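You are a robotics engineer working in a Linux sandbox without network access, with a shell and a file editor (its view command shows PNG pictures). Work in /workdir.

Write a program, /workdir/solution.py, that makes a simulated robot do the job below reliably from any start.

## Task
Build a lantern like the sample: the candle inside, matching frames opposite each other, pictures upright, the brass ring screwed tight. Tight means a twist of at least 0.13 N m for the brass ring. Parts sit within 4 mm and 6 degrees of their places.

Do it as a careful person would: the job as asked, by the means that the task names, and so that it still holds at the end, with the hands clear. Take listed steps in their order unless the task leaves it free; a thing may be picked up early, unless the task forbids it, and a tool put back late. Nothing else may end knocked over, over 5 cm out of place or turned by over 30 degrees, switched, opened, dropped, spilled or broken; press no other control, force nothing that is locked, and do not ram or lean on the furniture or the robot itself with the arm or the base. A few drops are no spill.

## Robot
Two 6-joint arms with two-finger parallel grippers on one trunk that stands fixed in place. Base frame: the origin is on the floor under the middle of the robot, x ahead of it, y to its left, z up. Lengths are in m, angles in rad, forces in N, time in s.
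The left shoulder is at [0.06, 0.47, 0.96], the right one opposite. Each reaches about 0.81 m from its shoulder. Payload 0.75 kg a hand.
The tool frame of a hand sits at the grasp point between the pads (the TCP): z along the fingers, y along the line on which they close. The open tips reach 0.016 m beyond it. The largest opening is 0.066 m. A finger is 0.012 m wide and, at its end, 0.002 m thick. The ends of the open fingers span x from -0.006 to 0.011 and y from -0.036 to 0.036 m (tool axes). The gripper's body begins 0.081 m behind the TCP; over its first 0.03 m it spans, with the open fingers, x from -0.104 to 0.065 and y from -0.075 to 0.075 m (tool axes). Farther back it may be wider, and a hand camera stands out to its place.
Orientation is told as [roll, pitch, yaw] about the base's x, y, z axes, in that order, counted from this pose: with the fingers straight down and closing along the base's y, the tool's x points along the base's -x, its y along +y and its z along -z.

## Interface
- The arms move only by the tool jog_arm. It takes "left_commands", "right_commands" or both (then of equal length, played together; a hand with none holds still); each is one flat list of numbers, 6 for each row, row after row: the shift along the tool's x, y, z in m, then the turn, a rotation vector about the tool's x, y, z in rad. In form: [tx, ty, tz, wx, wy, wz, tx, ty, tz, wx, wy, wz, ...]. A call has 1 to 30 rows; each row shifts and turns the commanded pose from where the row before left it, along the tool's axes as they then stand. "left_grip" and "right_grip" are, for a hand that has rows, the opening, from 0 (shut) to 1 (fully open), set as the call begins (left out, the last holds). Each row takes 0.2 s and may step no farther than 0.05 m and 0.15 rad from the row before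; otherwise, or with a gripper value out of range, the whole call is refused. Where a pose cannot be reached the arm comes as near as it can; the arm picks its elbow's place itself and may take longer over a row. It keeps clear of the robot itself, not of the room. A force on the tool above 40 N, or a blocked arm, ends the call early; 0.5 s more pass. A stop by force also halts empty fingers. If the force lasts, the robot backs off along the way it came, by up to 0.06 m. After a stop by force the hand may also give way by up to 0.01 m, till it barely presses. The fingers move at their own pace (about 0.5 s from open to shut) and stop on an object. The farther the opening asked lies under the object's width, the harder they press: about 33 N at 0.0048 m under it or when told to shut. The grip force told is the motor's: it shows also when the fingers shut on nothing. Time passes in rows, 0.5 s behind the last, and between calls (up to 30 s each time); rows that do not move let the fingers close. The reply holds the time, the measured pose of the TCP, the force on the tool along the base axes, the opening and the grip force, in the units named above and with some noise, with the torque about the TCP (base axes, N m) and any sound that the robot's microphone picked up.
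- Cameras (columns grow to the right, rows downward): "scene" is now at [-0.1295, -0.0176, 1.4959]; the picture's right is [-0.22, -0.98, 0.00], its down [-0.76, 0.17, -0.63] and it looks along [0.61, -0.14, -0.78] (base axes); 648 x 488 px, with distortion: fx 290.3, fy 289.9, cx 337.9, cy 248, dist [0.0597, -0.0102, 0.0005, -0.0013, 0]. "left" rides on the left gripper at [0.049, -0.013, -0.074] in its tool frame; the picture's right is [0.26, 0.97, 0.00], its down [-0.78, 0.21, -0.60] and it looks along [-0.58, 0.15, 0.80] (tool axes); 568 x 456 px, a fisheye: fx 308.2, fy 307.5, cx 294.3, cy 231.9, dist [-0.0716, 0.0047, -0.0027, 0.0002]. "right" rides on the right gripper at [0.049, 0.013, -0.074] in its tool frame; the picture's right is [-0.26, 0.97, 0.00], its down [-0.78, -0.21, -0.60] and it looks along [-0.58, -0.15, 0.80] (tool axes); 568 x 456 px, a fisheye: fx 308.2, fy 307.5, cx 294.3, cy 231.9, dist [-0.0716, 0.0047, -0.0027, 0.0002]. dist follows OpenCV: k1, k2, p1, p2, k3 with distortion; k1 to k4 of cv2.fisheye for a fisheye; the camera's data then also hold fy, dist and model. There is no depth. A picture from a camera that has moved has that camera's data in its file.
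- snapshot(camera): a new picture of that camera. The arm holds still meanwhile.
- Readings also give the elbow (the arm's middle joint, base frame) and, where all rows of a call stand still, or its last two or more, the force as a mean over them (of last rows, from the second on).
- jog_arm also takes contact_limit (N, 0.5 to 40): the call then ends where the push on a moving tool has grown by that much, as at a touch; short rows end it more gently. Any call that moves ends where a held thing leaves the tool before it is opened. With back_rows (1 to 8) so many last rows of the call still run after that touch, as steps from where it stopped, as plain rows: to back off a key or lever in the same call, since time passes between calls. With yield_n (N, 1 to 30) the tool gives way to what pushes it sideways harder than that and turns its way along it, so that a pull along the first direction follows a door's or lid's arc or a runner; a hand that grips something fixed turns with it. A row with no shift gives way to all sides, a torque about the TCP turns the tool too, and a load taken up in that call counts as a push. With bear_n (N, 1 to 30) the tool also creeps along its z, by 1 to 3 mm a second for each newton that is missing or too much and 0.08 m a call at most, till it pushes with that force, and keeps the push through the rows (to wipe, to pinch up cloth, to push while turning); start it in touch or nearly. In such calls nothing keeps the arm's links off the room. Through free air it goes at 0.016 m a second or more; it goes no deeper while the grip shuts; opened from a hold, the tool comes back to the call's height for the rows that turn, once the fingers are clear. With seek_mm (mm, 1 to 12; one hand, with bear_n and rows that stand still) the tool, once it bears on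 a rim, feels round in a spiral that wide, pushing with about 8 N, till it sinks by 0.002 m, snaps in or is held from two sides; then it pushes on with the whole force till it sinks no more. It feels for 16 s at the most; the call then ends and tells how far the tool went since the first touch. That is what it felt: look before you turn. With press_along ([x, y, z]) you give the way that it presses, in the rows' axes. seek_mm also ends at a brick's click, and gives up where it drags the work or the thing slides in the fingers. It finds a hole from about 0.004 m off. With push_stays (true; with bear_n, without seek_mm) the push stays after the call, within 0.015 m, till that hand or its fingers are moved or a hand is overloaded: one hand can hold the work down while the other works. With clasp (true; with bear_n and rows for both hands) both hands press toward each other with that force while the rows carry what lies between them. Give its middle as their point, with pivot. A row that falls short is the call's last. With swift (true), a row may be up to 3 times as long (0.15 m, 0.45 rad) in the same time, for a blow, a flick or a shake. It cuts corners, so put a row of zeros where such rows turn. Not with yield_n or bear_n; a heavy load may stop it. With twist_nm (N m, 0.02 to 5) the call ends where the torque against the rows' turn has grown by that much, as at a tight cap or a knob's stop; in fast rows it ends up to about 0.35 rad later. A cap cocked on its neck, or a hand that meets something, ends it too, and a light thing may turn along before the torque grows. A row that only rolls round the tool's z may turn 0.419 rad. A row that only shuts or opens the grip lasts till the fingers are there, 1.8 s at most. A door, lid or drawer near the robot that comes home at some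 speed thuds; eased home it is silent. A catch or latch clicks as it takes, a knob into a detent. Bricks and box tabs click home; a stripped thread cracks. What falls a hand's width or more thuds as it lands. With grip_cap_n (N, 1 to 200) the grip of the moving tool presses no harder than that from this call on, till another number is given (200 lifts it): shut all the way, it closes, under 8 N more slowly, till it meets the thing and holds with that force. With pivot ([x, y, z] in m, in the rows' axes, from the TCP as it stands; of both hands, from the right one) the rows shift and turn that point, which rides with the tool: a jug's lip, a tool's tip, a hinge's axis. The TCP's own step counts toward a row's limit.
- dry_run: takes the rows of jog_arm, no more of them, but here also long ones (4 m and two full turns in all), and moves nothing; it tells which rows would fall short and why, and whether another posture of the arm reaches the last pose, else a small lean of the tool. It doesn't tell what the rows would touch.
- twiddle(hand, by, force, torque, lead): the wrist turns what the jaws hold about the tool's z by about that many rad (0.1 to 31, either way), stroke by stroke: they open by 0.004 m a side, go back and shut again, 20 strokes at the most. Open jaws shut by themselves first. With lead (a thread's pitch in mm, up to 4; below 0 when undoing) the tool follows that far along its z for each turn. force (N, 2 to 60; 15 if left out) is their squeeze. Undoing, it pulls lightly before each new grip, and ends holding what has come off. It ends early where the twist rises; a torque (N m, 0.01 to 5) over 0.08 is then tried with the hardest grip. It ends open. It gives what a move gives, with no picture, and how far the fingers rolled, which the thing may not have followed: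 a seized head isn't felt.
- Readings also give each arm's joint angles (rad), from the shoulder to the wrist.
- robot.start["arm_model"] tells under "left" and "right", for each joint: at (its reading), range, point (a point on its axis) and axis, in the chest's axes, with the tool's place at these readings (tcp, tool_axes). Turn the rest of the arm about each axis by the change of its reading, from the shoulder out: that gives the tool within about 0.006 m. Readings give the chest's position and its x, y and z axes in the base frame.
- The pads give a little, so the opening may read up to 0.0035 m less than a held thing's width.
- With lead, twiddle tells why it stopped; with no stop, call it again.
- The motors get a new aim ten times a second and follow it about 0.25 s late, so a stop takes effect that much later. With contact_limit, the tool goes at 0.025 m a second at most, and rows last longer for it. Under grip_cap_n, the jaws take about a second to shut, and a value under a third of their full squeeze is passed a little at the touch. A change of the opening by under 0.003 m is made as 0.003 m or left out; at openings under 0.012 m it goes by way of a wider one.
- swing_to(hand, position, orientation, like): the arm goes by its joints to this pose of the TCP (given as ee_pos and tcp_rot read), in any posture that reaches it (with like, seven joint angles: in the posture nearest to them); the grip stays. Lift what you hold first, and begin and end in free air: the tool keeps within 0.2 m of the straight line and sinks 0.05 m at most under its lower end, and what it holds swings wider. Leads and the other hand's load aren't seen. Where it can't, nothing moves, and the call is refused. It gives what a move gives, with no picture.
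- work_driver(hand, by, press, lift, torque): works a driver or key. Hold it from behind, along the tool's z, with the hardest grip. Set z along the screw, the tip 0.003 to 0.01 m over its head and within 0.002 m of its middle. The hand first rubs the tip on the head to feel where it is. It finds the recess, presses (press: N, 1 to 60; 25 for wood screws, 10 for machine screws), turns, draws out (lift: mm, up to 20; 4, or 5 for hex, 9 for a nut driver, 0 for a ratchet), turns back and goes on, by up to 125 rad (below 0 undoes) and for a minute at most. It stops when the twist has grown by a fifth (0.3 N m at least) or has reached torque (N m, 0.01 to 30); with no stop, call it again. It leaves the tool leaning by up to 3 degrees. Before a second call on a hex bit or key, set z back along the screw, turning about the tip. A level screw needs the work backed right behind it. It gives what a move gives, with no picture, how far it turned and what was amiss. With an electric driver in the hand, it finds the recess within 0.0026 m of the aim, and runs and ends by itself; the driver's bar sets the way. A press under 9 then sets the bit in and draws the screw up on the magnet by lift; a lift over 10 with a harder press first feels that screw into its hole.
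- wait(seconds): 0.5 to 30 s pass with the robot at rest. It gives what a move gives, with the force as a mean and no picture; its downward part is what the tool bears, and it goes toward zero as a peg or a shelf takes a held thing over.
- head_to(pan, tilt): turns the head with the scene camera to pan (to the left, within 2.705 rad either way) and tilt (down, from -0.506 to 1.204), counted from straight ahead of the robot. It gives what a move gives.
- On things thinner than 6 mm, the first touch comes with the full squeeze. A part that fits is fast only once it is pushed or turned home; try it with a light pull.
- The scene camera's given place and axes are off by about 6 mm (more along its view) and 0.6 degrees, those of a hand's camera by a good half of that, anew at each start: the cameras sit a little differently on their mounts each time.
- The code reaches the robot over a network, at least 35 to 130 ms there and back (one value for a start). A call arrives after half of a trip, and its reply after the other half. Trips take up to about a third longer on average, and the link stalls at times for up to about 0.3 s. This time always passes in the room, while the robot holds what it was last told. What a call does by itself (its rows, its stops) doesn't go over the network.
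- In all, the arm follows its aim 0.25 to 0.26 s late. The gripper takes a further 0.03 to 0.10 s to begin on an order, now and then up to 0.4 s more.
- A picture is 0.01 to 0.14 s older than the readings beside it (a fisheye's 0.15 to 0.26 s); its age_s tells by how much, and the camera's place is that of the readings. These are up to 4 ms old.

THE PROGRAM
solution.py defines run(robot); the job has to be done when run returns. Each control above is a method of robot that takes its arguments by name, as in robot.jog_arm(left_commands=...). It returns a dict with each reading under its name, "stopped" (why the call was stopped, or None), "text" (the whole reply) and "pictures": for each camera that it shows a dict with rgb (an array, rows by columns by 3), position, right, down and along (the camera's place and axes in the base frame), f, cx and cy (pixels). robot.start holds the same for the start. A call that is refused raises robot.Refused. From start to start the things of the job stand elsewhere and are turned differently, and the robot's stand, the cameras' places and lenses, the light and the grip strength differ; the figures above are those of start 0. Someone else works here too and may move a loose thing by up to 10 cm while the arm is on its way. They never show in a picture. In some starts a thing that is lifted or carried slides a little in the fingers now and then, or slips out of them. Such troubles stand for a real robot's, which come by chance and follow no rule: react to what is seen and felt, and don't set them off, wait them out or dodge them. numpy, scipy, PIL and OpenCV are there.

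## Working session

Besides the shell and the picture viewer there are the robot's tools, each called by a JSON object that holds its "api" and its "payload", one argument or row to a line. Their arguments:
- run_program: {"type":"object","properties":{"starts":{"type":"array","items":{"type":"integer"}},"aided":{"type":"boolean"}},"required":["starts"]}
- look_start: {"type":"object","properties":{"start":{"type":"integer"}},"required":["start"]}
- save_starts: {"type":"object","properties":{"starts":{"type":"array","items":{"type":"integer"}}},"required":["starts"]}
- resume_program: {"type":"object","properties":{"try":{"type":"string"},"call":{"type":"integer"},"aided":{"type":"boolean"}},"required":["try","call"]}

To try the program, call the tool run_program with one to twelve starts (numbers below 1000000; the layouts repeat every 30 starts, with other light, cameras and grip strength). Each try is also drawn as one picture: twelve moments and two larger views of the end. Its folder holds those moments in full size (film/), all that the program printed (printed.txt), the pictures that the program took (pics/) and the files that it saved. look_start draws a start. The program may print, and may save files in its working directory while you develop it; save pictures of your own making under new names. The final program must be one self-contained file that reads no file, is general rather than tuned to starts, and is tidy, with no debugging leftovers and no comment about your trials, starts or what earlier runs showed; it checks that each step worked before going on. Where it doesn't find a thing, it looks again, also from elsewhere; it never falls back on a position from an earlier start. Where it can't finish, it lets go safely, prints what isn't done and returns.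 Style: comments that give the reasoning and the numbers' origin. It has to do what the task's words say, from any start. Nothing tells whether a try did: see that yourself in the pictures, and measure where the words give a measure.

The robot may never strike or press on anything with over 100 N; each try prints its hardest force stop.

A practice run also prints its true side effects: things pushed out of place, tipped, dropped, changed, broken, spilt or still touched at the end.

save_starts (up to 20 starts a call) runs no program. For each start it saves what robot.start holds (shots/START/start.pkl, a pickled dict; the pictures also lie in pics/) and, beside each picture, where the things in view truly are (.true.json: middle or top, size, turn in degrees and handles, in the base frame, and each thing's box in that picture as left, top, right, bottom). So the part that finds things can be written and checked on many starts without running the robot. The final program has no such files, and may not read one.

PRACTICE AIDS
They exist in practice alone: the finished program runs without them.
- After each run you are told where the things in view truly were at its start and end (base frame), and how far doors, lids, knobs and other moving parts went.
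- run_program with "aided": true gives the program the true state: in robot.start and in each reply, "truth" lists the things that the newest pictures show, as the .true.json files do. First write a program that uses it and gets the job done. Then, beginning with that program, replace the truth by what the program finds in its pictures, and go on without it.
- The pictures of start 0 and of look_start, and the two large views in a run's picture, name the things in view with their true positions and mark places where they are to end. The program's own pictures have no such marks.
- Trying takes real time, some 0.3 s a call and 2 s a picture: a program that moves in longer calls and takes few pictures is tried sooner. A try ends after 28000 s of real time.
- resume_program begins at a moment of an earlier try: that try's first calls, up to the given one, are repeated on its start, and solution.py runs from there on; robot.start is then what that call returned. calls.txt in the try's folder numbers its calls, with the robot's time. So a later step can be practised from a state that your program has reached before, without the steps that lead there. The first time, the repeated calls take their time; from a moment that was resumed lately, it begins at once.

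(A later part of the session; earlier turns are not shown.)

```bash
cd /workdir && wc -l src/* && ls runs | tail -30
```

```text
   96 src/a_geometry.py
  308 src/b_arm.py
  248 src/c_shapes.py
  313 src/d_vision.py
   82 src/e_survey.py
  151 src/f_cell.py
  260 src/g_scout.py
  573 src/h_job.py
 2031 total
020_start60
020_start64
020_start67
020_start72
020_start74
020_start80
021_start100
021_start101
021_start102
021_start103
021_start104
021_start105
021_start106
021_start107
021_start108
021_start109
021_start110
021_start111
022_start104
022_start105
022_start108
022_start112
022_start113
022_start114
022_start115
022_start116
022_start117
022_start118
022_start137
022_start141
```

```bash
cd /workdir && cat src/g_scout.py
```

```text
# ---------------------------------------------------------- finding things
LOOSE = doubt(10, 3, 0.7, 8)    # a thing at rest, as one arm sees it
TUMBLED = doubt(6, 6, 15, 20)
IN_SLOT = doubt(1, 0.3, 0.3, 0.1)
ON_STUD = doubt(0.3, 2.5, 1, 8)
# The pads leave a held thing free only in their own plane, its x-z plane.
IN_HAND = np.r_[3 * MM, 1 * MM, 2 * MM, 0.4 * DEG, 2 * DEG, 0.4 * DEG]
STILL_HELD = doubt(0.2, 0.2, 0.1, 0.1)
SET_DOWN = doubt(0.5, 4, 0.5, 0.5)
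OTHER_CAMERA = doubt(4, 4, 0.3, 0.3)
SURE = 0.42         # true fits have a support over 0.5, false ones under 0.3
# Distance, azimuth, slant and roll of the pictures that calibrate an arm.
SURVEY_VIEWS = [(0.25, 0, 10, 0), (0.22, 35, 35, 0), (0.22, -35, 35, 0),
                (0.25, 0, 45, 0), (0.22, 0, 20, 70), (0.22, 0, 20, -70)]
# A search goes round the likely place, and looks from other sides.
SEARCH_VIEWS = [(shift(x, y), place) for x, y, place in (
    (0, 0, (0.35, 0, 15)), (0, 0, (0.33, -40, 30)), (0, 0.1, (0.33, 40, 30)),
    (0, -0.1, (0.42, 0, 5)), (0.1, 0, (0.35, 0, 30)), (-0.1, 0, (0.35, 0, 5)))]
SQUARE_TURNS = range(-45, 45, 6)


def ring_rests(spot):
    """The poses in which the ring may rest: on its nut, or on its side, where
    the eye droops by some 10 degrees and may lean on something."""
    middle = shift(spot[0], spot[1], TRAY_FLOOR + 0.008)
    return spun(shift(spot[0], spot[1], TRAY_FLOOR), range(0, 180, 20)) + [
        T @ turn(roll * DEG * Z) @ shift(z=-0.02) for roll in range(0, 180, 36)
        for T in spun(middle @ turn(100 * DEG * X), range(0, 360, 15))]


def follow(views, body, others, arm):
    """Fit a body that may have slid or swivelled between an arm's pads. Steps
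    from its pose are taken for as long as they fit clearly better, since
    other edges nearby would lead a free fit astray."""
    steps = [np.eye(4)] + [twist(way * six) for way in (-1, 1) for six in (
        np.r_[5 * MM, 0, 0, 0, 0, 0], np.r_[0, 0, 5 * MM, 0, 0, 0],
        np.r_[0, 0, 11 * MM, 0, 0, 0], np.r_[0, 0, 0, 0, 5 * DEG, 0])]
    fit(views, [body], others)
    for _ in range(4):
        pads = shift(*carry(inv(body.T) @ arm.tool(), PADS_AT * Z))
        trial = Body(body.name, body.shape, body.T, IN_HAND)
        find(views, trial, 0, [body.T @ pads @ step @ inv(pads) for step in steps],
             others)
        if trial.support < body.support + 0.04:
            break
        body.T, body.support = trial.T, trial.support


class Scout(Cell):
    """Finds the things with the hands' cameras, and finds them again."""

    def __init__(self, robot):
        super().__init__(robot)
        self.lost = []

    def look_at(self, arm, point, distance, azimuth=0, slant=20, roll=0,
                camera_doubt=FIXED):
        """Take a View of a point. Angles are in degrees, the azimuth counted
        from the way out from the shoulder."""
        self.face(arm, point, distance,
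                  heading(point - arm.shoulder) + azimuth * DEG, slant * DEG,
                  roll * DEG)
        return self.snapshot(arm, camera_doubt)

    def match(self, views, thing, thing_doubt, span=0.012, poses=None):
        """Whether a thing and its riders show within a span of its pose, or
        of some other poses. If so, that is its pose from now on."""
        whole = thing.whole(thing_doubt)
        find(views, whole, span, poses, self.rest(thing))
        NOTE('match', thing.name, round(whole.support, 2), twist_of(inv(thing.T) @ whole.T) * 1e3 if span < .05 else whole.T[:3, 3] * 1e3)
        if whole.support > SURE:
            thing.T = whole.T
        return whole.support > SURE

    def lose(self, thing):
        """Note that a thing must be sought; returns the Trouble to raise."""
        if thing not in self.lost:
            self.lost.append(thing)
        return Trouble(f'the {thing.name} is not where it was')

    def carrier(self, thing):
        return next((body for body in self.things if thing in body.riders), None)

    def sight_base(self, arm, view, span, turns):
        """Add a view of the base to the survey, if the base shows in it."""
        base = Body('base', BASE, self.base.T, FIXED)
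        cov = find([view], base, span, spun(base.T, turns))
        NOTE('calib', round(base.support, 2), (base.T - self.base.T)[:2, 3] * 1e3)
        if base.support > SURE:
            self.survey.add(arm, base.T, view.T, cov[6:, 6:])
            self.base.T = self.survey.base()
        return base.support > SURE

    def calibrate(self, arm):
        """Survey an arm on the base. If the views disagree, the base has been
        moved meanwhile, and they are taken anew."""
        self.survey.forget(arm)
        guess = self.base.T
        for aside, place in SEARCH_VIEWS:
            self.base.T = aside @ guess
            view = self.look_at(arm, self.base.T[:3, 3], *place, 0, RAW_CAMERA)
            if self.sight_base(arm, view, 0.16, SQUARE_TURNS):
                break
        else:
            self.base.T = guess
            raise Trouble('the base is not to be seen')
        for place in SURVEY_VIEWS:
            view = self.look_at(arm, carry(self.base.T, BASE_HIGH * Z), *place,
                                RAW_CAMERA)
            if not self.sight_base(arm, view, 0.04, (-6, 0, 6)):
                raise Trouble('the base is not where it was')
        if not self.survey.agrees(arm):
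            raise Trouble('the views of the base disagree')

    def search(self, arm, thing, turns=SQUARE_TURNS):
        """Look for a thing that stands within some 20 cm of its pose. Other
        edges may mimic it in one view, so a second one has to agree."""
        def shows(views, poses):
            for twin in self.rest(thing):
                if twin.name == thing.name:
                    views[-1].blank(twin.shape, twin.T)
            return self.match(views, thing, thing.doubt, 0.12, poses)

        guess = thing.T
        for aside, place in SEARCH_VIEWS:
            poses = spun(aside @ guess, turns)
            views = [self.look_at(arm, carry(aside @ guess, thing.shape.middle),
                                  *place)]
            if shows(views, poses):
                views.append(self.look_at(
                    arm, carry(thing.T, thing.shape.middle), 0.3,
                    30 if place[1] <= 0 else -30, 30, 0, OTHER_CAMERA))
                if shows(views, poses):
                    views[1].doubt = FIXED
                    return views
        thing.T = guess
        raise Trouble(f'the {thing.name} is not to be seen')

    def find_ring(self):
        """The ring may lie in any way, which is too much to scan the table
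        for. So each brass patch is tried, and then looked at from close by."""
        arm, ring = self.right, self.ring
        guess = carry(ring.T, RING.middle)
        for aside, place in SEARCH_VIEWS:
            view = self.look_at(arm, carry(aside, guess), *place)
            spots = view.spots('brass', TRAY_FLOOR + 0.01)
            for spot in sorted(spots, key=lambda spot: norm(spot - guess)):
                rests = ring_rests(spot)
                if (norm(spot - guess) < 0.3
                        and self.match([view], ring, TUMBLED, 0.016, rests)):
                    views = [self.look_at(arm, spot, 0.18, azimuth, 25, 0,
                                          SURVEYED_CAMERA)
                             for azimuth in (-50, 30)]
                    if self.match(views, ring, TUMBLED, 0.016, rests):
                        NOTE('ring', carry(ring.T, 0.0237 * Z) * 1e3, lean_of(ring.T) / DEG)
                        return
        raise Trouble('the ring is not to be seen')

    def find_rack(self):
        """The board is found by the rows of posts and frames that stand in it.
        Each frame's colour, which goes with its picture, is then looked up."""
        board = self.board
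        board.riders = [Body('post', POST, board.T @ T, LOOSE)
                        for T in POST_PLACES]
        views = self.search(self.left, board, range(-16, 17, 4))
        for T in FRAME_PLACES:
            frames = [Body(colour + ' frame', shape, board.T @ T, IN_SLOT)
                      for colour, shape in FRAMES.items()]
            for frame_ in frames:
                fit(views, [frame_], board.riders)
            NOTE('colours', [round(f.support, 2) for f in frames])
            board.riders.append(max(frames, key=lambda f: f.support))
            board.riders[-1].T, board.riders[-1].doubt = board.T @ T, LOOSE
        if sum(part.shape is FRAMES['white'] for part in board.riders) != 2:
            raise Trouble('the frames are not two pairs')
        self.things += [board, *board.riders]

    def locate(self, thing):
        """Seek a lost thing: first in what it stood in, then round about."""
        # The right hand alone reaches the tray; else an empty one sees more.
        in_tray = thing.T[1, 3] < -0.15
        arm = self.right if in_tray else min(self.link.arms, key=lambda arm: (
            arm.load is not None, norm(thing.T[:3, 3] - arm.shoulder)))
        carrier = self.carrier(thing)
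        if carrier and not self.match(
                self.search(arm, carrier), thing, thing.doubt, 0.004,
                spun(thing.T, range(0, 180, 10)) if thing is self.ring else None):
            carrier.riders.remove(thing)
        if self.carrier(thing):
            pass
        elif thing is self.ring:
            self.find_ring()
        else:
            self.search(arm, thing, [0] if thing.shape is CANDLE else SQUARE_TURNS)
        self.travel(arm, self.home(arm))

    def measure(self, arm, thing):
        """Find a thing from where the hand is, so in this arm's own terms. A
        post alone shows its turn only to 4 degrees, enough to wedge it in its
        hole; so what a thing stands in is found first, and holds it."""
        views = [self.snapshot(arm, FIXED)]
        carrier = self.carrier(thing)
        if carrier and not self.match(views, carrier, LOOSE):
            raise self.lose(carrier)
        if not (self.match(views, thing, ON_STUD if thing is self.ring else IN_SLOT, 0) if carrier
                else self.match(views, thing, thing.doubt)):
            raise self.lose(thing)

    def watch(self, arm, target, low, distance, slant, normal=None):
        """Bring the other hand's camera to where it sees a target, clear of
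        an arm that will come down to the pose `low`. A flat thing is seen
        from within 20 degrees of its normal."""
        other = self.other(arm)
        azimuth = heading(target - other.shoulder)
        if normal is not None:
            off = wrap(heading(normal) - azimuth, np.pi)
            azimuth += off - np.clip(off, -20 * DEG, 20 * DEG)
        self.face(other, target, distance, azimuth, slant * DEG, 0,
                  [body for T in (arm.goal, low, low @ BACK)
                   for body in arm.bodies(T)])
        NOTE('watch', normal is not None and (lambda d: (round(wrap(heading(d) - heading(normal), np.pi) / DEG), round(norm(d) * 1e3), round(np.arccos(-unit(d)[2]) / DEG)))(target - (other.goal @ other.mount)[:3, 3]))

    def sight(self, arm, part, seat, part_doubt):
        """Find a part and its seat as both hands see them, in this arm's
        terms."""
        own = self.snapshot(arm, FIXED)
        side = self.snapshot(self.other(arm), doubt(4, 4, 0.01, 0.01))
        seat.T = standing(seat.T[:3, 3], heading(seat.T[:, 0]))
        seen, under = part.whole(part_doubt), seat.whole(FIXED)
        others = self.rest(part, seat)
        find([side], under, 0.012, None, others + [seen])
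        if under.support < SURE:
            raise self.lose(seat)
        # The other arm's terms differ by up to 5 mm, so its camera is placed
        # by what both cameras see: the seat, which may have been nudged, or
        # else the roof, which covers that.
        camera = inv(under.T) @ side.T
        if part.shape is ROOF:
            follow([own], seen, others, arm)
            twin = Body('roof', seen.shape, seen.T, FIXED)
            find([side], twin, 0.012, None, others + [under])
            places = [seen.T @ inv(twin.T) @ side.T @ inv(camera)]
        else:
            places = [seat.T] + scan([own], under.shape, [seat.T], 0.012,
                                     others + [seen])
        under.doubt, side.doubt = doubt(10, 3, 0.3, 8), OTHER_CAMERA
        trials = []
        for under.T in places:
            side.T = under.T @ camera
            fit([own, side], [under], others + [seen])
            trials.append((under.support, under.T, side.T))
        _, under.T, side.T = max(trials, key=lambda trial: trial[0])
        side.doubt = doubt(1, 1, 0.01, 0.01)
        follow([own, side], seen, others + [under], arm)
        side.doubt = OTHER_CAMERA
        fit([own, side], [seen, under], others, (3, 2, 2))
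        NOTE('sight', round(seen.support, 2), twist_of(inv(part.T) @ seen.T) * 1e3, round(under.support, 2), twist_of(inv(seat.T) @ under.T) * 1e3, [round(t[0], 2) for t in trials])
        part.T, part.support, seat.T = seen.T, seen.support, under.T
```

```bash
cd /workdir && cat src/h_job.py
```

```text
# ------------------------------------------------------------------ the job

def tilted(point, azimuths=(0,)):
    """Grips at a point, from the upright one to those that reach farther."""
    return [pointing(point, azimuth, tilt * DEG) for azimuth in azimuths
            for tilt in (0, 10, 15, 20, 25, 30, 35, 40, 45, -20, -30, -40)]


# The jaws' opening before a grip, and the least and most that it reads in a
# good one: the width of what is gripped, less up to 4 mm that the pads give.
Jaws = collections.namedtuple('Jaws', 'opening least most')
# How a kind of part is handled: the grips to choose from, the turns that leave
# it the same, the jaws, how deep it sits in its place, from how high over that
# it comes down and by how many degrees askew, and how it is watched meanwhile:
# the height over its place that the other camera looks at, from what distance
# and slant.
Handling = collections.namedtuple(
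    'Handling', 'grips turns jaws deep lift askew watch')
FROM_ABOVE = (0.05, 0.27, 45)
POST_HANDLING = Handling(tilted((0, 0, 0.104)), QUARTERS, Jaws(0.040, 0.012, 0.018),
                         HOLE_DEEP, 0.05, 0, FROM_ABOVE)
# A frame swivels unless its top rail lies across the middle of the pads. It
# comes down between two posts, so a tilted hand holds it nearer to its own
# end of that rail, to stay clear of the post there. Square to the posts it
# would pass their tops by 4 mm; 40 degrees askew it has 11 mm to spare.
FRAME_HANDLING = Handling(
    [pointing((-back * MM, 0, 0.108), 0, tilt * DEG) @ shift(z=-PADS_AT)
     for tilt, back in ((0, 0), (10, 0), (15, 0), (20, 0), (25, 0), (25, 10),
                        (30, 10), (30, 15), (35, 15), (35, 20), (40, 20), (40, 28), (45, 28))],
    HALVES, Jaws(0.034, 0.007, 0.014), HOLE_DEEP, 0.135, 40, FROM_ABOVE)
CANDLE_HANDLING = Handling(tilted((0, 0, 0.045)),
                           spun(np.eye(4), range(0, 360, 15)), Jaws(0.056, 0.033, 0.04),
                           HOLE_DEEP, 0.04, 0, FROM_ABOVE)
ROOF_HANDLING = Handling(tilted((0, 0, CAP_TOP)), QUARTERS, Jaws(0.056, 0.032, 0.039),
                         SKIRT_DEEP, 0.04, 0, (0.04, 0.31, 70))
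# The ring is pinched across its eye, the fingertips just over its nut.
EYE_JAWS = Jaws(0.014, 0.003, 0.007)
NUT_JAWS = Jaws(0.044, 0.020, 0.037)        # they may catch the eye as well
RIB_JAWS = Jaws(0.032, 0.021, 0.026)
# The 0.13 N m asked for, and as much again for friction that the torque's
# reading may hold.
TIGHT = 0.3
TRIES = 5


def spiral(k, pitch):
    """The k-th of some shifts that fill a disc evenly, from its middle out."""
    return shift(*pitch * np.sqrt(k) * level(2.4 * k))


class Job(Scout):

    def __init__(self, robot):
        super().__init__(robot)
        self.places = {}        # of the parts that were set on the base, in its axes
        self.done = []          # the names of the parts that sit

    # -------------------------------------------------------------- gripping

    def take(self, arm, thing, grip, jaws):
        """Come down on a thing with open jaws, and shut them on it."""
        arm.grip(jaws.opening)
        self.travel(arm, thing.T @ grip @ BACK)
        self.measure(arm, thing)
        arm.glide([thing.T @ grip @ shift(z=-back) for back in (0.03, 0.01, 0)])
        NOTE('take miss', arm.miss() * 1e3)
        if jaws is EYE_JAWS:    # the shutting fingertips ride up the nut's dome
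            arm.relax()
        arm.grip(0)
        NOTE('width', arm.width, arm.squeeze)
        if not jaws.least < arm.width < jaws.most:
            self.let_go(arm, jaws)
            raise Trouble(f'the jaws have missed the {thing.name}')
        # The jaws bring the thing to their middle and square it to them.
        off = twist_of(inv(thing.T @ grip) @ arm.tool()) * [1, 0, 1, 0, 1, 0]
        arm.load, arm.hold, arm.held_width = thing, inv(grip @ twist(off)), arm.width

    def let_go(self, arm, jaws):
        """Open the jaws and draw them back."""
        if arm.load:
            arm.load.T = arm.tool() @ arm.hold
        if arm.push.any():
            arm.relax()
        arm.load, arm.goal = None, arm.tool()
        arm.grip(max(jaws.opening, arm.width + 8 * MM))
        arm.move(arm.goal @ BACK, step=0.012)

    def sight_load(self, arm, seat, hold_doubt=IN_HAND):
        """See how the load sits in the jaws now; it may have slid."""
        if arm.dropped():
            raise Trouble(f'the {arm.load.name} has slipped out')
        self.sight(arm, arm.load, seat, hold_doubt)
        arm.hold = inv(arm.tool()) @ arm.load.T

    def park(self, arm):
        if norm(arm.goal[:3, 3] - self.home(arm)[:3, 3]) > 0.02:
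            self.travel(arm, self.home(arm))

    # ----------------------------------------------------------------- steps

    def explore(self):
        """Calibrate both arms and find all things. Till then the hands keep
        over the tallest parts, and higher still where the sample may be."""
        left, right = self.link.arms
        for arm in (left, right):
            arm.swing(self.home(arm))
        self.zones += [Body('unseen', Shape().solid(corners), np.eye(4))
                       for corners in (box(1, 2, 0.7, 0.875, 0.7),
                                       box(0.6, 0.4, 0.7, 1.01, 0.45, -0.65))]
        # Each search begins beside the last thing found, the first one in the
        # middle of the table.
        self.base = Body('base', BASE, standing((0.42, -0.04, TABLE), 0), LOOSE)
        self.attempt(self.calibrate, left)
        self.board = Body('board', BOARD, standing(
            self.base.T[:3, 3] + 0.24 * Y, -np.pi / 2), LOOSE)
        self.attempt(self.find_rack)
        self.park(left)
        self.attempt(self.calibrate, right)

        def beside(thing, x, y, z):
            return standing((thing.T[0, 3] + x, thing.T[1, 3] + y, z), 0)

        self.roof = Body('roof', ROOF, beside(self.base, 0, -0.29, TRAY_FLOOR), LOOSE)
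        self.attempt(self.search, right, self.roof)
        sample = Body('sample', ROOF, beside(self.roof, 0, -0.21, SAMPLE_ROOF), LOOSE)
        self.attempt(self.search, right, sample)
        sample.shape = SAMPLE
        self.things += [self.base, self.roof, sample]
        # The roof lies square in the tray, whose left end is for small parts.
        tray = max((self.roof.T @ quarter for quarter in QUARTERS),
                   key=lambda T: T[0, 0])
        self.free_spots = [np.r_[carry(tray, (x, 0.125, 0))[:2], TRAY_FLOOR]
                           for x in (0, 0.04, -0.04)]
        self.roof_spot = np.r_[tray[:2, 3], TRAY_FLOOR]
        self.candle = Body('candle', CANDLE, beside(self.roof, 0.03, 0.125, TRAY_FLOOR),
                           doubt(10, 3, 0.7, 0.01))
        self.attempt(self.search, right, self.candle, [0])
        self.things.append(self.candle)
        self.zones = [PLATFORM]
        self.ring = Body('ring', RING, beside(self.roof, -0.04, 0.125, TRAY_FLOOR), doubt(3, 3, 2, 5))

    def bring_base(self):
        """Slide the base to the table's front, between the arms or as near to
        that as the board allows: only there can they reach all its holes. A
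        corner then points at the left shoulder, so that no slot is the
        farthest. It is taken by the rib between a slot and the recess."""
        arm, base = self.right, self.base
        front = carry(self.board.T, BOARD.dots)[:, 0].min()
        spot = Body('spot', BASE, standing(
            (front + 0.04, self.board.T[1, 3] - 0.25, TABLE), -9 * DEG))
        while spot.gap(self.board) > 0.01 and spot.T[1, 3] < 0.04:
            spot.T = shift(y=2 * MM) @ spot.T
        grips = sorted(tilted((0, 0.031, 0.034), (0, np.pi)),
                       key=lambda T: T[2, 2])
        ends = [spot.T @ quarter for quarter in QUARTERS]
        _, grip, start, _ = self.grasp_for(
            [arm], base, grips, [base.T @ quarter for quarter in QUARTERS],
            ends, RIB_JAWS.opening, 0.04)
        base.relabel(start)
        self.take(arm, base, grip, RIB_JAWS)
        try:
            self.measure(arm, base)
            end = max((T for T in ends if arm.reaches(T @ grip, 8 * MM)),
                      key=lambda T: T[:3, 0] @ base.T[:3, 0]) @ grip
            arm.move(shift(z=3 * MM) @ arm.goal, shift(z=3 * MM) @ end, end,
                     step=0.01)
        finally:
            self.let_go(arm, RIB_JAWS)
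        self.measure(arm, base)
        base.relabel(max((base.T @ quarter for quarter in QUARTERS),
                         key=lambda T: T[0, 0]))
        off = twist_of(inv(spot.T) @ base.T)
        if norm(off[:2]) > 0.015 or abs(off[5]) > 8 * DEG:
            raise Trouble('the base has not come along')

    def fetch(self, part, place, how, arms):
        """Take a part, with a grip in which it can be set into its place."""
        # The jaws must not shut on the eye of a ring that rides on the part.
        starts = [part.T @ T for T in how.turns]
        clear = [T for T in starts
                 if all(abs(T[:3, 1] @ rider.T[:3, 0]) < np.cos(30 * DEG)
                        for rider in part.riders)]
        plan = functools.partial(
            self.grasp_for, arms, part, how.grips, width=how.jaws.opening,
            lift=how.lift, askew=how.askew,
            ends=[self.base.T @ place @ T for T in how.turns])
        try:
            arm, grip, start, _ = plan(clear)
        except Trouble:
            arm, grip, start, _ = plan(starts)
        NOTE('=====', part.name, arm.hand, 'tilt', round(np.arccos(-grip[2, 2]) / DEG), round(grip[0, 3] * 1e3))
        part.relabel(start)
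        self.park(self.other(arm))
        self.take(arm, part, grip, how.jaws)
        if self.carrier(part):
            self.carrier(part).riders.remove(part)
        arm.move(shift(z=0.02) @ arm.goal, step=0.005)
        NOTE('lifted', (arm.tool() - arm.goal)[:3, 3] * 1e3, arm.force)
        arm.grasp = grip
        return arm

    def insert(self, arm, place, how):
        """Set the load into its place on the base. It is dabbed at the hole,
        each time after a new look, and pushed on only while it sinks."""
        deep, top = how.deep, how.lift - how.deep

        def pose(height, askew=0):
            return (self.base.T @ place @ shift(z=deep + height)
                    @ turn(askew * DEG * Z) @ inv(arm.hold))

        def foot():
            return twist_of(inv(self.base.T @ place @ shift(z=deep))
                            @ arm.tool() @ arm.hold)

        def sinks(aside):
            """Lower it by 6 mm. One that is held up may have caught the hole
            with its chamfer, and then a push and a jiggle bring it in."""
            height = max(foot()[2] - 6 * MM, -deep - 2 * MM)
            arm.push[:] = 0
            arm.move(aside @ pose(height), step=1.2 * MM, rest=1)
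            NOTE('try', foot() * 1e3)
            if foot()[2] > max(height + 2.5 * MM, 2 * MM - deep):
                arm.press(3)
                arm.jiggle()
                NOTE('jiggled', foot() * 1e3)
            return foot()[2] < height + 2.5 * MM

        askew = min((how.askew, -how.askew),
                    key=lambda angle: arm.stretch(pose(top, angle)))
        way_out = [pose(0.018), pose(min(0.04, top), askew), pose(top, askew)]
        there = norm(foot() * [1, 1, 0.3, 0.1, 0.1, 0.1]) < 0.015
        if not there:
            self.travel(arm, way_out[-1])
        try:
            goal = self.base.T @ place
            self.watch(arm, carry(goal, how.watch[0] * Z), pose(-deep),
                       *how.watch[1:], goal[:3, 1] if askew else None)
            self.sight_load(arm, self.base)
            if askew and not there:
                arm.glide([pose(h, askew) for h in (top - 0.008, 0.09, 0.06)],
                          arm.hold)
                self.sight_load(arm, self.base)
                arm.glide([pose(h, share * askew) for h, share in
                           ((0.05, 0.8), (0.042, 0.6), (0.03, 0.3))], arm.hold)
                NOTE('between', foot() * 1e3)
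            arm.glide([pose(0.025), pose(0.018)], arm.hold)
            for dab in range(10):
                # The looks from higher up were clearer, and hold till a touch.
                self.sight_load(arm, self.base, IN_HAND if dab else STILL_HELD)
                aside = spiral(dab, 0.8 * MM)
                arm.glide([aside @ pose(h * MM) for h in (12, 7, 3)], arm.hold)
                NOTE('hover', dab, foot() * 1e3)
                while foot()[2] > 1 * MM - deep and sinks(aside):
                    aside = np.eye(4) if foot()[2] < -5 * MM else aside
                # The pictures may be wrong about its height by 4 mm.
                if foot()[2] < -0.55 * deep:
                    return
                arm.push[:] = 0
                arm.move(pose(0.018), step=0.006)
            raise Trouble(f'the {arm.load.name} does not go in')
        except Trouble:
            arm.push[:] = 0
            arm.move(*(T for T in way_out if T[2, 3] > arm.goal[2, 3] - 0.01),
                     step=0.012)
            raise

    def sits(self, part):
        """Whether a part was last seen in its place. One that has missed it
        leans, or stands at least 8 mm too high."""
        off = twist_of(inv(self.base.T @ self.places[part]) @ part.T)
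        NOTE('final', part.name, round(part.support, 2), off * 1e3)
        return (part.support > SURE and norm(off[:2]) < 6 * MM
                and off[2] < 4.5 * MM and norm(off[3:]) < 3 * DEG)

    def inspect(self, parts):
        """Find some parts on the base anew, from two sides."""
        self.park(self.left)
        views = [self.look_at(self.right, carry(self.base.T, 0.08 * Z), 0.26,
                              azimuth, 35, 0, camera_doubt)
                 for azimuth, camera_doubt in ((-45, FIXED), (25, SURVEYED_CAMERA))]
        if not self.match(views, self.base, LOOSE):
            raise self.lose(self.base)
        for part in parts:
            place = self.base.T @ self.places[part]
            seen = Body(part.name, part.shape, part.T, SET_DOWN)
            find(views, seen, 0, [part.T, place, shift(z=HOLE_DEEP) @ place],
                 self.rest(part))
            part.T, part.support = seen.T, seen.support

    def mount(self, part, place, how, arms):
        """Bring a part to its place on the base, and see that it sits. One that
        is there already gets a second look before it is taken out again."""
        if part in self.base.riders:
            self.inspect([part])
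            if self.sits(part):
                return
            if part.support < SURE:
                self.base.riders.remove(part)
                raise self.lose(part)
        arm = next((arm for arm in arms if arm.load is part), None)
        arm = arm or self.fetch(part, place, how, arms)
        end = self.easiest(arm, part, [self.base.T @ place @ T for T in how.turns],
                           arm.grasp, how.jaws.opening, 2 * MM, how.lift, how.askew)
        if end is None:
            raise Trouble(f'the {part.name} cannot be brought to its place')
        place = self.places[part] = inv(self.base.T) @ end
        self.insert(arm, place, how)
        try:
            self.let_go(arm, how.jaws)
            part.T = self.base.T @ place
            self.sight(arm, part, self.base, SET_DOWN)
        finally:
            self.base.riders.append(part)
        if not self.sits(part):
            raise Trouble(f'the {part.name} does not sit in its place')
        part.T = self.base.T @ place

    def stand_ring(self):
        """A lying ring is taken by its nut with the hand tilted over the eye,
        and set down with the hand tilted the other way. Where there is no
        room for that, it is first laid down afresh."""
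        arm, ring = self.right, self.ring
        for _ in range(4):
            if lean_of(ring.T) < 15 * DEG:
                return
            nut = carry(ring.T, NUT_HIGH / 2 * Z)
            in_nut = inv(standing(nut, heading(-ring.T[:, 2]))) @ ring.T

            def grips(*angles):
                return [inv(in_nut) @ pointing((0, 0, 0), 0, tilt * DEG)
                        @ turn(roll * DEG * Z) @ shift(z=-0.01)
                        for tilt, roll in angles]

            def plan(choice, starts, ends):
                return self.grasp_for([arm], ring, choice, starts, ends,
                                      NUT_JAWS.opening, 0.05)

            slanted = grips((47, 0), (41, 180))
            upright, lying = (
                [T @ in_nut for spot in self.free_spots
                 for T in spun(shift(*spot) @ middle, range(0, 360, 15))]
                for middle in (shift(z=9 * MM) @ turn(88 * DEG * Y),
                               shift(z=NUT_RADIUS)))
            try:
                _, grip, _, end = plan(slanted, [ring.T], upright)
            except Trouble:
                _, _, end, _ = plan(slanted, lying, upright)
                _, grip, _, end = plan(grips((0, 0), (0, 180)), [ring.T], [end])
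            NOTE('===== ring', 'tilt', round(np.arccos(-(ring.T @ grip)[2, 2].clip(-1, 1)) / DEG), round(lean_of(end) / DEG))
            self.take(arm, ring, grip, NUT_JAWS)
            arm.move(shift(z=0.05) @ arm.goal, step=0.01)
            end = end @ inv(arm.hold)
            self.travel(arm, shift(z=0.03) @ end)
            arm.glide([shift(z=h * MM) @ end for h in (15, 6, -2)], arm.hold)
            NOTE('set', arm.miss() * 1e3, arm.width)
            self.let_go(arm, NUT_JAWS)
            self.find_ring()
        raise Trouble('the ring does not stand up')

    def pinch_ring(self):
        """Take the upright ring by its eye, with the wrist turned back."""
        arm, ring = self.right, self.ring
        grip = pointing((0, 0, 0.028), 0, 0)
        ring.relabel(min((ring.T @ half for half in HALVES), key=lambda T:
                         abs(arm.ik(T @ grip)[5] + 70 * DEG)))
        self.take(arm, ring, grip, EYE_JAWS)

    def start_ring(self):
        """Set the ring on the stud. A nut that is within a millimetre of it
        sinks by 2.5 mm before the thread takes."""
        arm, ring, roof = self.right, self.ring, self.roof
        if not arm.load:
            ring.T = standing(ring.T[:3, 3], heading(ring.T[:, 0]))
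            self.pinch_ring()
            arm.move(shift(z=0.09) @ arm.goal, step=0.01)

        # The other camera is to see the eye from about the front, and the
        # wrist is to have a long first stroke before it.
        stud = standing(carry(roof.T, STUD_TOP * Z),
                        heading(roof.T[:3, 3] - self.left.shoulder))
        stud = min(spun(stud, (50, 70, 90, 110, 130, 230, 250, 270, 290, 310)),
                   key=lambda T: abs(arm.ik(T @ inv(arm.hold))[5] + 120 * DEG))

        def place(height):
            return standing(carry(roof.T, (STUD_TOP + height) * Z),
                            heading(stud[:, 0]))

        def pose(height):
            return place(height) @ inv(arm.hold)

        def foot():
            return twist_of(inv(place(0)) @ arm.tool() @ arm.hold)

        self.travel(arm, pose(0.03))
        self.watch(arm, place(0)[:3, 3], pose(0), 0.27, 65)
        self.sight_load(arm, roof)
        arm.glide([pose(0.02), pose(0.012)], arm.hold)
        for dab in range(14):
            self.sight_load(arm, roof)
            aside = spiral(dab, 0.4 * MM)
            arm.glide([aside @ pose(h * MM) for h in (8, 5, 2)], arm.hold)
            NOTE('hover', foot() * 1e3)
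            arm.move(aside @ pose(-4 * MM), step=1 * MM, rest=1)
            NOTE('try', dab, foot() * 1e3)
            self.sight_load(arm, roof)
            NOTE('seen', foot() * 1e3)
            if foot()[2] < -1.5 * MM and norm(foot()[:2]) < 5 * MM:
                roof.riders.append(ring)
                return
            arm.move(pose(0.012), step=0.006)
        raise Trouble('the ring does not go on the stud')

    def turn_ring(self, force):
        """One clockwise stroke, bearing down; True if the ring is tight. The
        steps are short, since the roof turns along once the nut has seated."""
        arm = self.right
        arm.press(force)
        before = arm.torque[2]
        while arm.aim[5] < 110 * DEG:
            arm.roll(12 * DEG)
            NOTE('  roll', round(arm.aim[5] / DEG), 'lag', round((arm.aim[5] - arm.q[5]) * 1e3, 1), round(before, 2), arm.torque[2], arm.force, arm.width, (arm.tool() - arm.goal)[:3, 3] * 1e3)
            if arm.torque[2] - max(before, 0) > TIGHT:
                return True
        return False

    def screw_ring(self):
        """Screw the ring down by half turns while the roof is in the tray,
        where bearing down on it keeps it from turning along."""
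        arm, ring, roof = self.right, self.ring, self.roof
        if ring not in roof.riders:
            if not arm.load:
                self.stand_ring()
            self.start_ring()
        for stroke in range(16):
            if not arm.load:
                self.pinch_ring()
            height = (inv(roof.T) @ ring.T)[2, 3] - CAP_TOP
            NOTE('stroke', stroke, 'height', round(height * 1e3, 1), roof.T[:2, 3] * 1e3, round(heading(roof.T[:, 0]) / DEG, 1))
            try:
                tight = self.turn_ring(min(4 + 2 * stroke, 14))
            finally:
                self.let_go(arm, EYE_JAWS)
            ring.T = standing(carry(roof.T, (CAP_TOP + np.clip(height - 0.5 * MM, 0, 5 * MM)) * Z), heading(ring.T[:, 0]))
            if tight:
                self.measure(arm, ring)
                NOTE('tight', twist_of(inv(roof.T) @ ring.T) * 1e3)
                if (inv(roof.T) @ ring.T)[2, 3] > CAP_TOP + 2.5 * MM:
                    raise Trouble('the ring jams before it is down')
                return
        raise Trouble('the ring does not get tight')

    # ------------------------------------------------------------- mishaps

    def get_clear(self, arm):
        """Stop pushing, rise from what the hand may touch, and park it."""
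        arm.push[:] = 0
        arm.goal = arm.tool()
        if arm.dropped():
            arm.load.T = arm.tool() @ arm.hold
            self.lose(arm.load)
            arm.load = None
        if arm.goal[2, 3] < 1.0:
            arm.move(arm.raised(arm.goal, 0.03), step=0.012)
        if arm.stopped:
            arm.swing(arm.fk(arm.q))
        self.park(arm)

    def recover(self):
        """Get both arms clear, and seek what is not where it was."""
        for arm in self.link.arms:
            self.get_clear(arm)
        while self.lost:
            self.locate(self.lost[0])
            self.lost.pop(0)

    def attempt(self, step, *arguments):
        """Do a step. Each step can take up from wherever a mishap left it."""
        for tried in range(TRIES):
            try:
                if tried:
                    self.recover()
                return step(*arguments)
            except Trouble as trouble:
                NOTE('TROUBLE', trouble)
                print(f'Trying again: {trouble}.')
                last = trouble
        raise last

    def set_down(self, arm):
        """Put the load on a free spot, as it hangs in the jaws."""
        hanging = arm.tool() @ arm.hold
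        lowest = carry(hanging, arm.load.shape.dots)[:, 2].min()
        spots = [*self.free_spots, self.roof_spot,
                 carry(self.board.T, (-0.17, 0, 0))]
        for spot, T in itertools.product(spots, spun(hanging, range(0, 360, 30))):
            low = shift(*spot - [*T[:2, 3], lowest]) @ T @ inv(arm.hold)
            high = shift(z=0.03) @ low
            if (arm.reaches(low, 8 * MM) and arm.reaches(low @ BACK)
                    and self.room(arm, high, self.obstacles(arm)) > 0.015
                    and self.route(arm, arm.goal, high)):
                self.travel(arm, high)
                arm.glide([shift(z=h * MM) @ low for h in (15, 6, -2)], arm.hold)
                return self.let_go(arm, Jaws(OPENING, 0, 0))
        raise Trouble(f'there is no room to set the {arm.load.name} down')

    def give_up(self):
        """Set down what is held, and get the hands clear."""
        for arm in self.link.arms:
            try:
                self.get_clear(arm)
                if arm.load:
                    self.set_down(arm)
                    self.park(arm)
            except Trouble as trouble:
                print(f'The {arm.hand} hand stays where it is: {trouble}.')

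    def build(self):
        """The ring is screwed on before the roof goes up: twisting it on the
        finished lantern would wring the posts. The posts go in before the
        frames, and the far side before the near one, which would hide it."""
        arms, floor = self.link.arms, BASE_HIGH - HOLE_DEEP

        def put(part, *how):
            self.attempt(self.mount, part, *how)
            self.done.append(part.name)

        self.explore()
        self.attempt(self.bring_base)
        put(self.candle, shift(z=floor), CANDLE_HANDLING, [self.right])
        self.attempt(self.park, self.left)
        self.attempt(self.find_ring)
        self.things.append(self.ring)
        self.attempt(self.screw_ring)
        self.done.append(self.ring.name)
        # Side 3 is the far one; sides 3 and 1 get one pair, 0 and 2 the other.
        # A frame hangs upright all the way, so its picture stays so.
        posts = self.board.riders[:4]
        frames = [self.board.riders[k] for k in (6, 5, 4, 7)]
        pair = [part for part in frames if part.shape is frames[0].shape]
        frames = [pair[0], *(part for part in frames if part not in pair), pair[1]]
        walls = [(post, QUARTERS[side] @ shift(HOLES_AT, HOLES_AT, floor),
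                  POST_HANDLING, arms) for post, side in zip(posts, (3, 2, 0, 1))]
        walls += [(part, QUARTERS[side] @ shift(0, HOLES_AT, floor),
                   FRAME_HANDLING, arms) for part, side in zip(frames, (3, 0, 2, 1))]
        for wall in walls:
            put(*wall)
        # The roof will shut them in, so see that none has been disturbed.
        self.attempt(self.inspect, posts + frames)
        for wall in walls:
            if not self.sits(wall[0]):
                self.done.remove(wall[0].name)
                put(*wall)
        put(self.roof, shift(z=floor + POST_LONG - SKIRT_DEEP), ROOF_HANDLING,
            [self.right])
        for arm in arms:
            self.attempt(self.park, arm)


PARTS = ['candle', 'ring', 'roof'] + 4 * ['post'] + 2 * ['white frame', 'green frame']


def run(robot):
    job = Job(robot)
    try:
        job.build()
        print('The lantern is built.')
    except Trouble as trouble:
        job.give_up()
        missing = collections.Counter(PARTS) - collections.Counter(job.done)
        print(f'Giving up: {trouble}. Not in place:',
              ', '.join(f'{count} {name}' for name, count in missing.items()))
```

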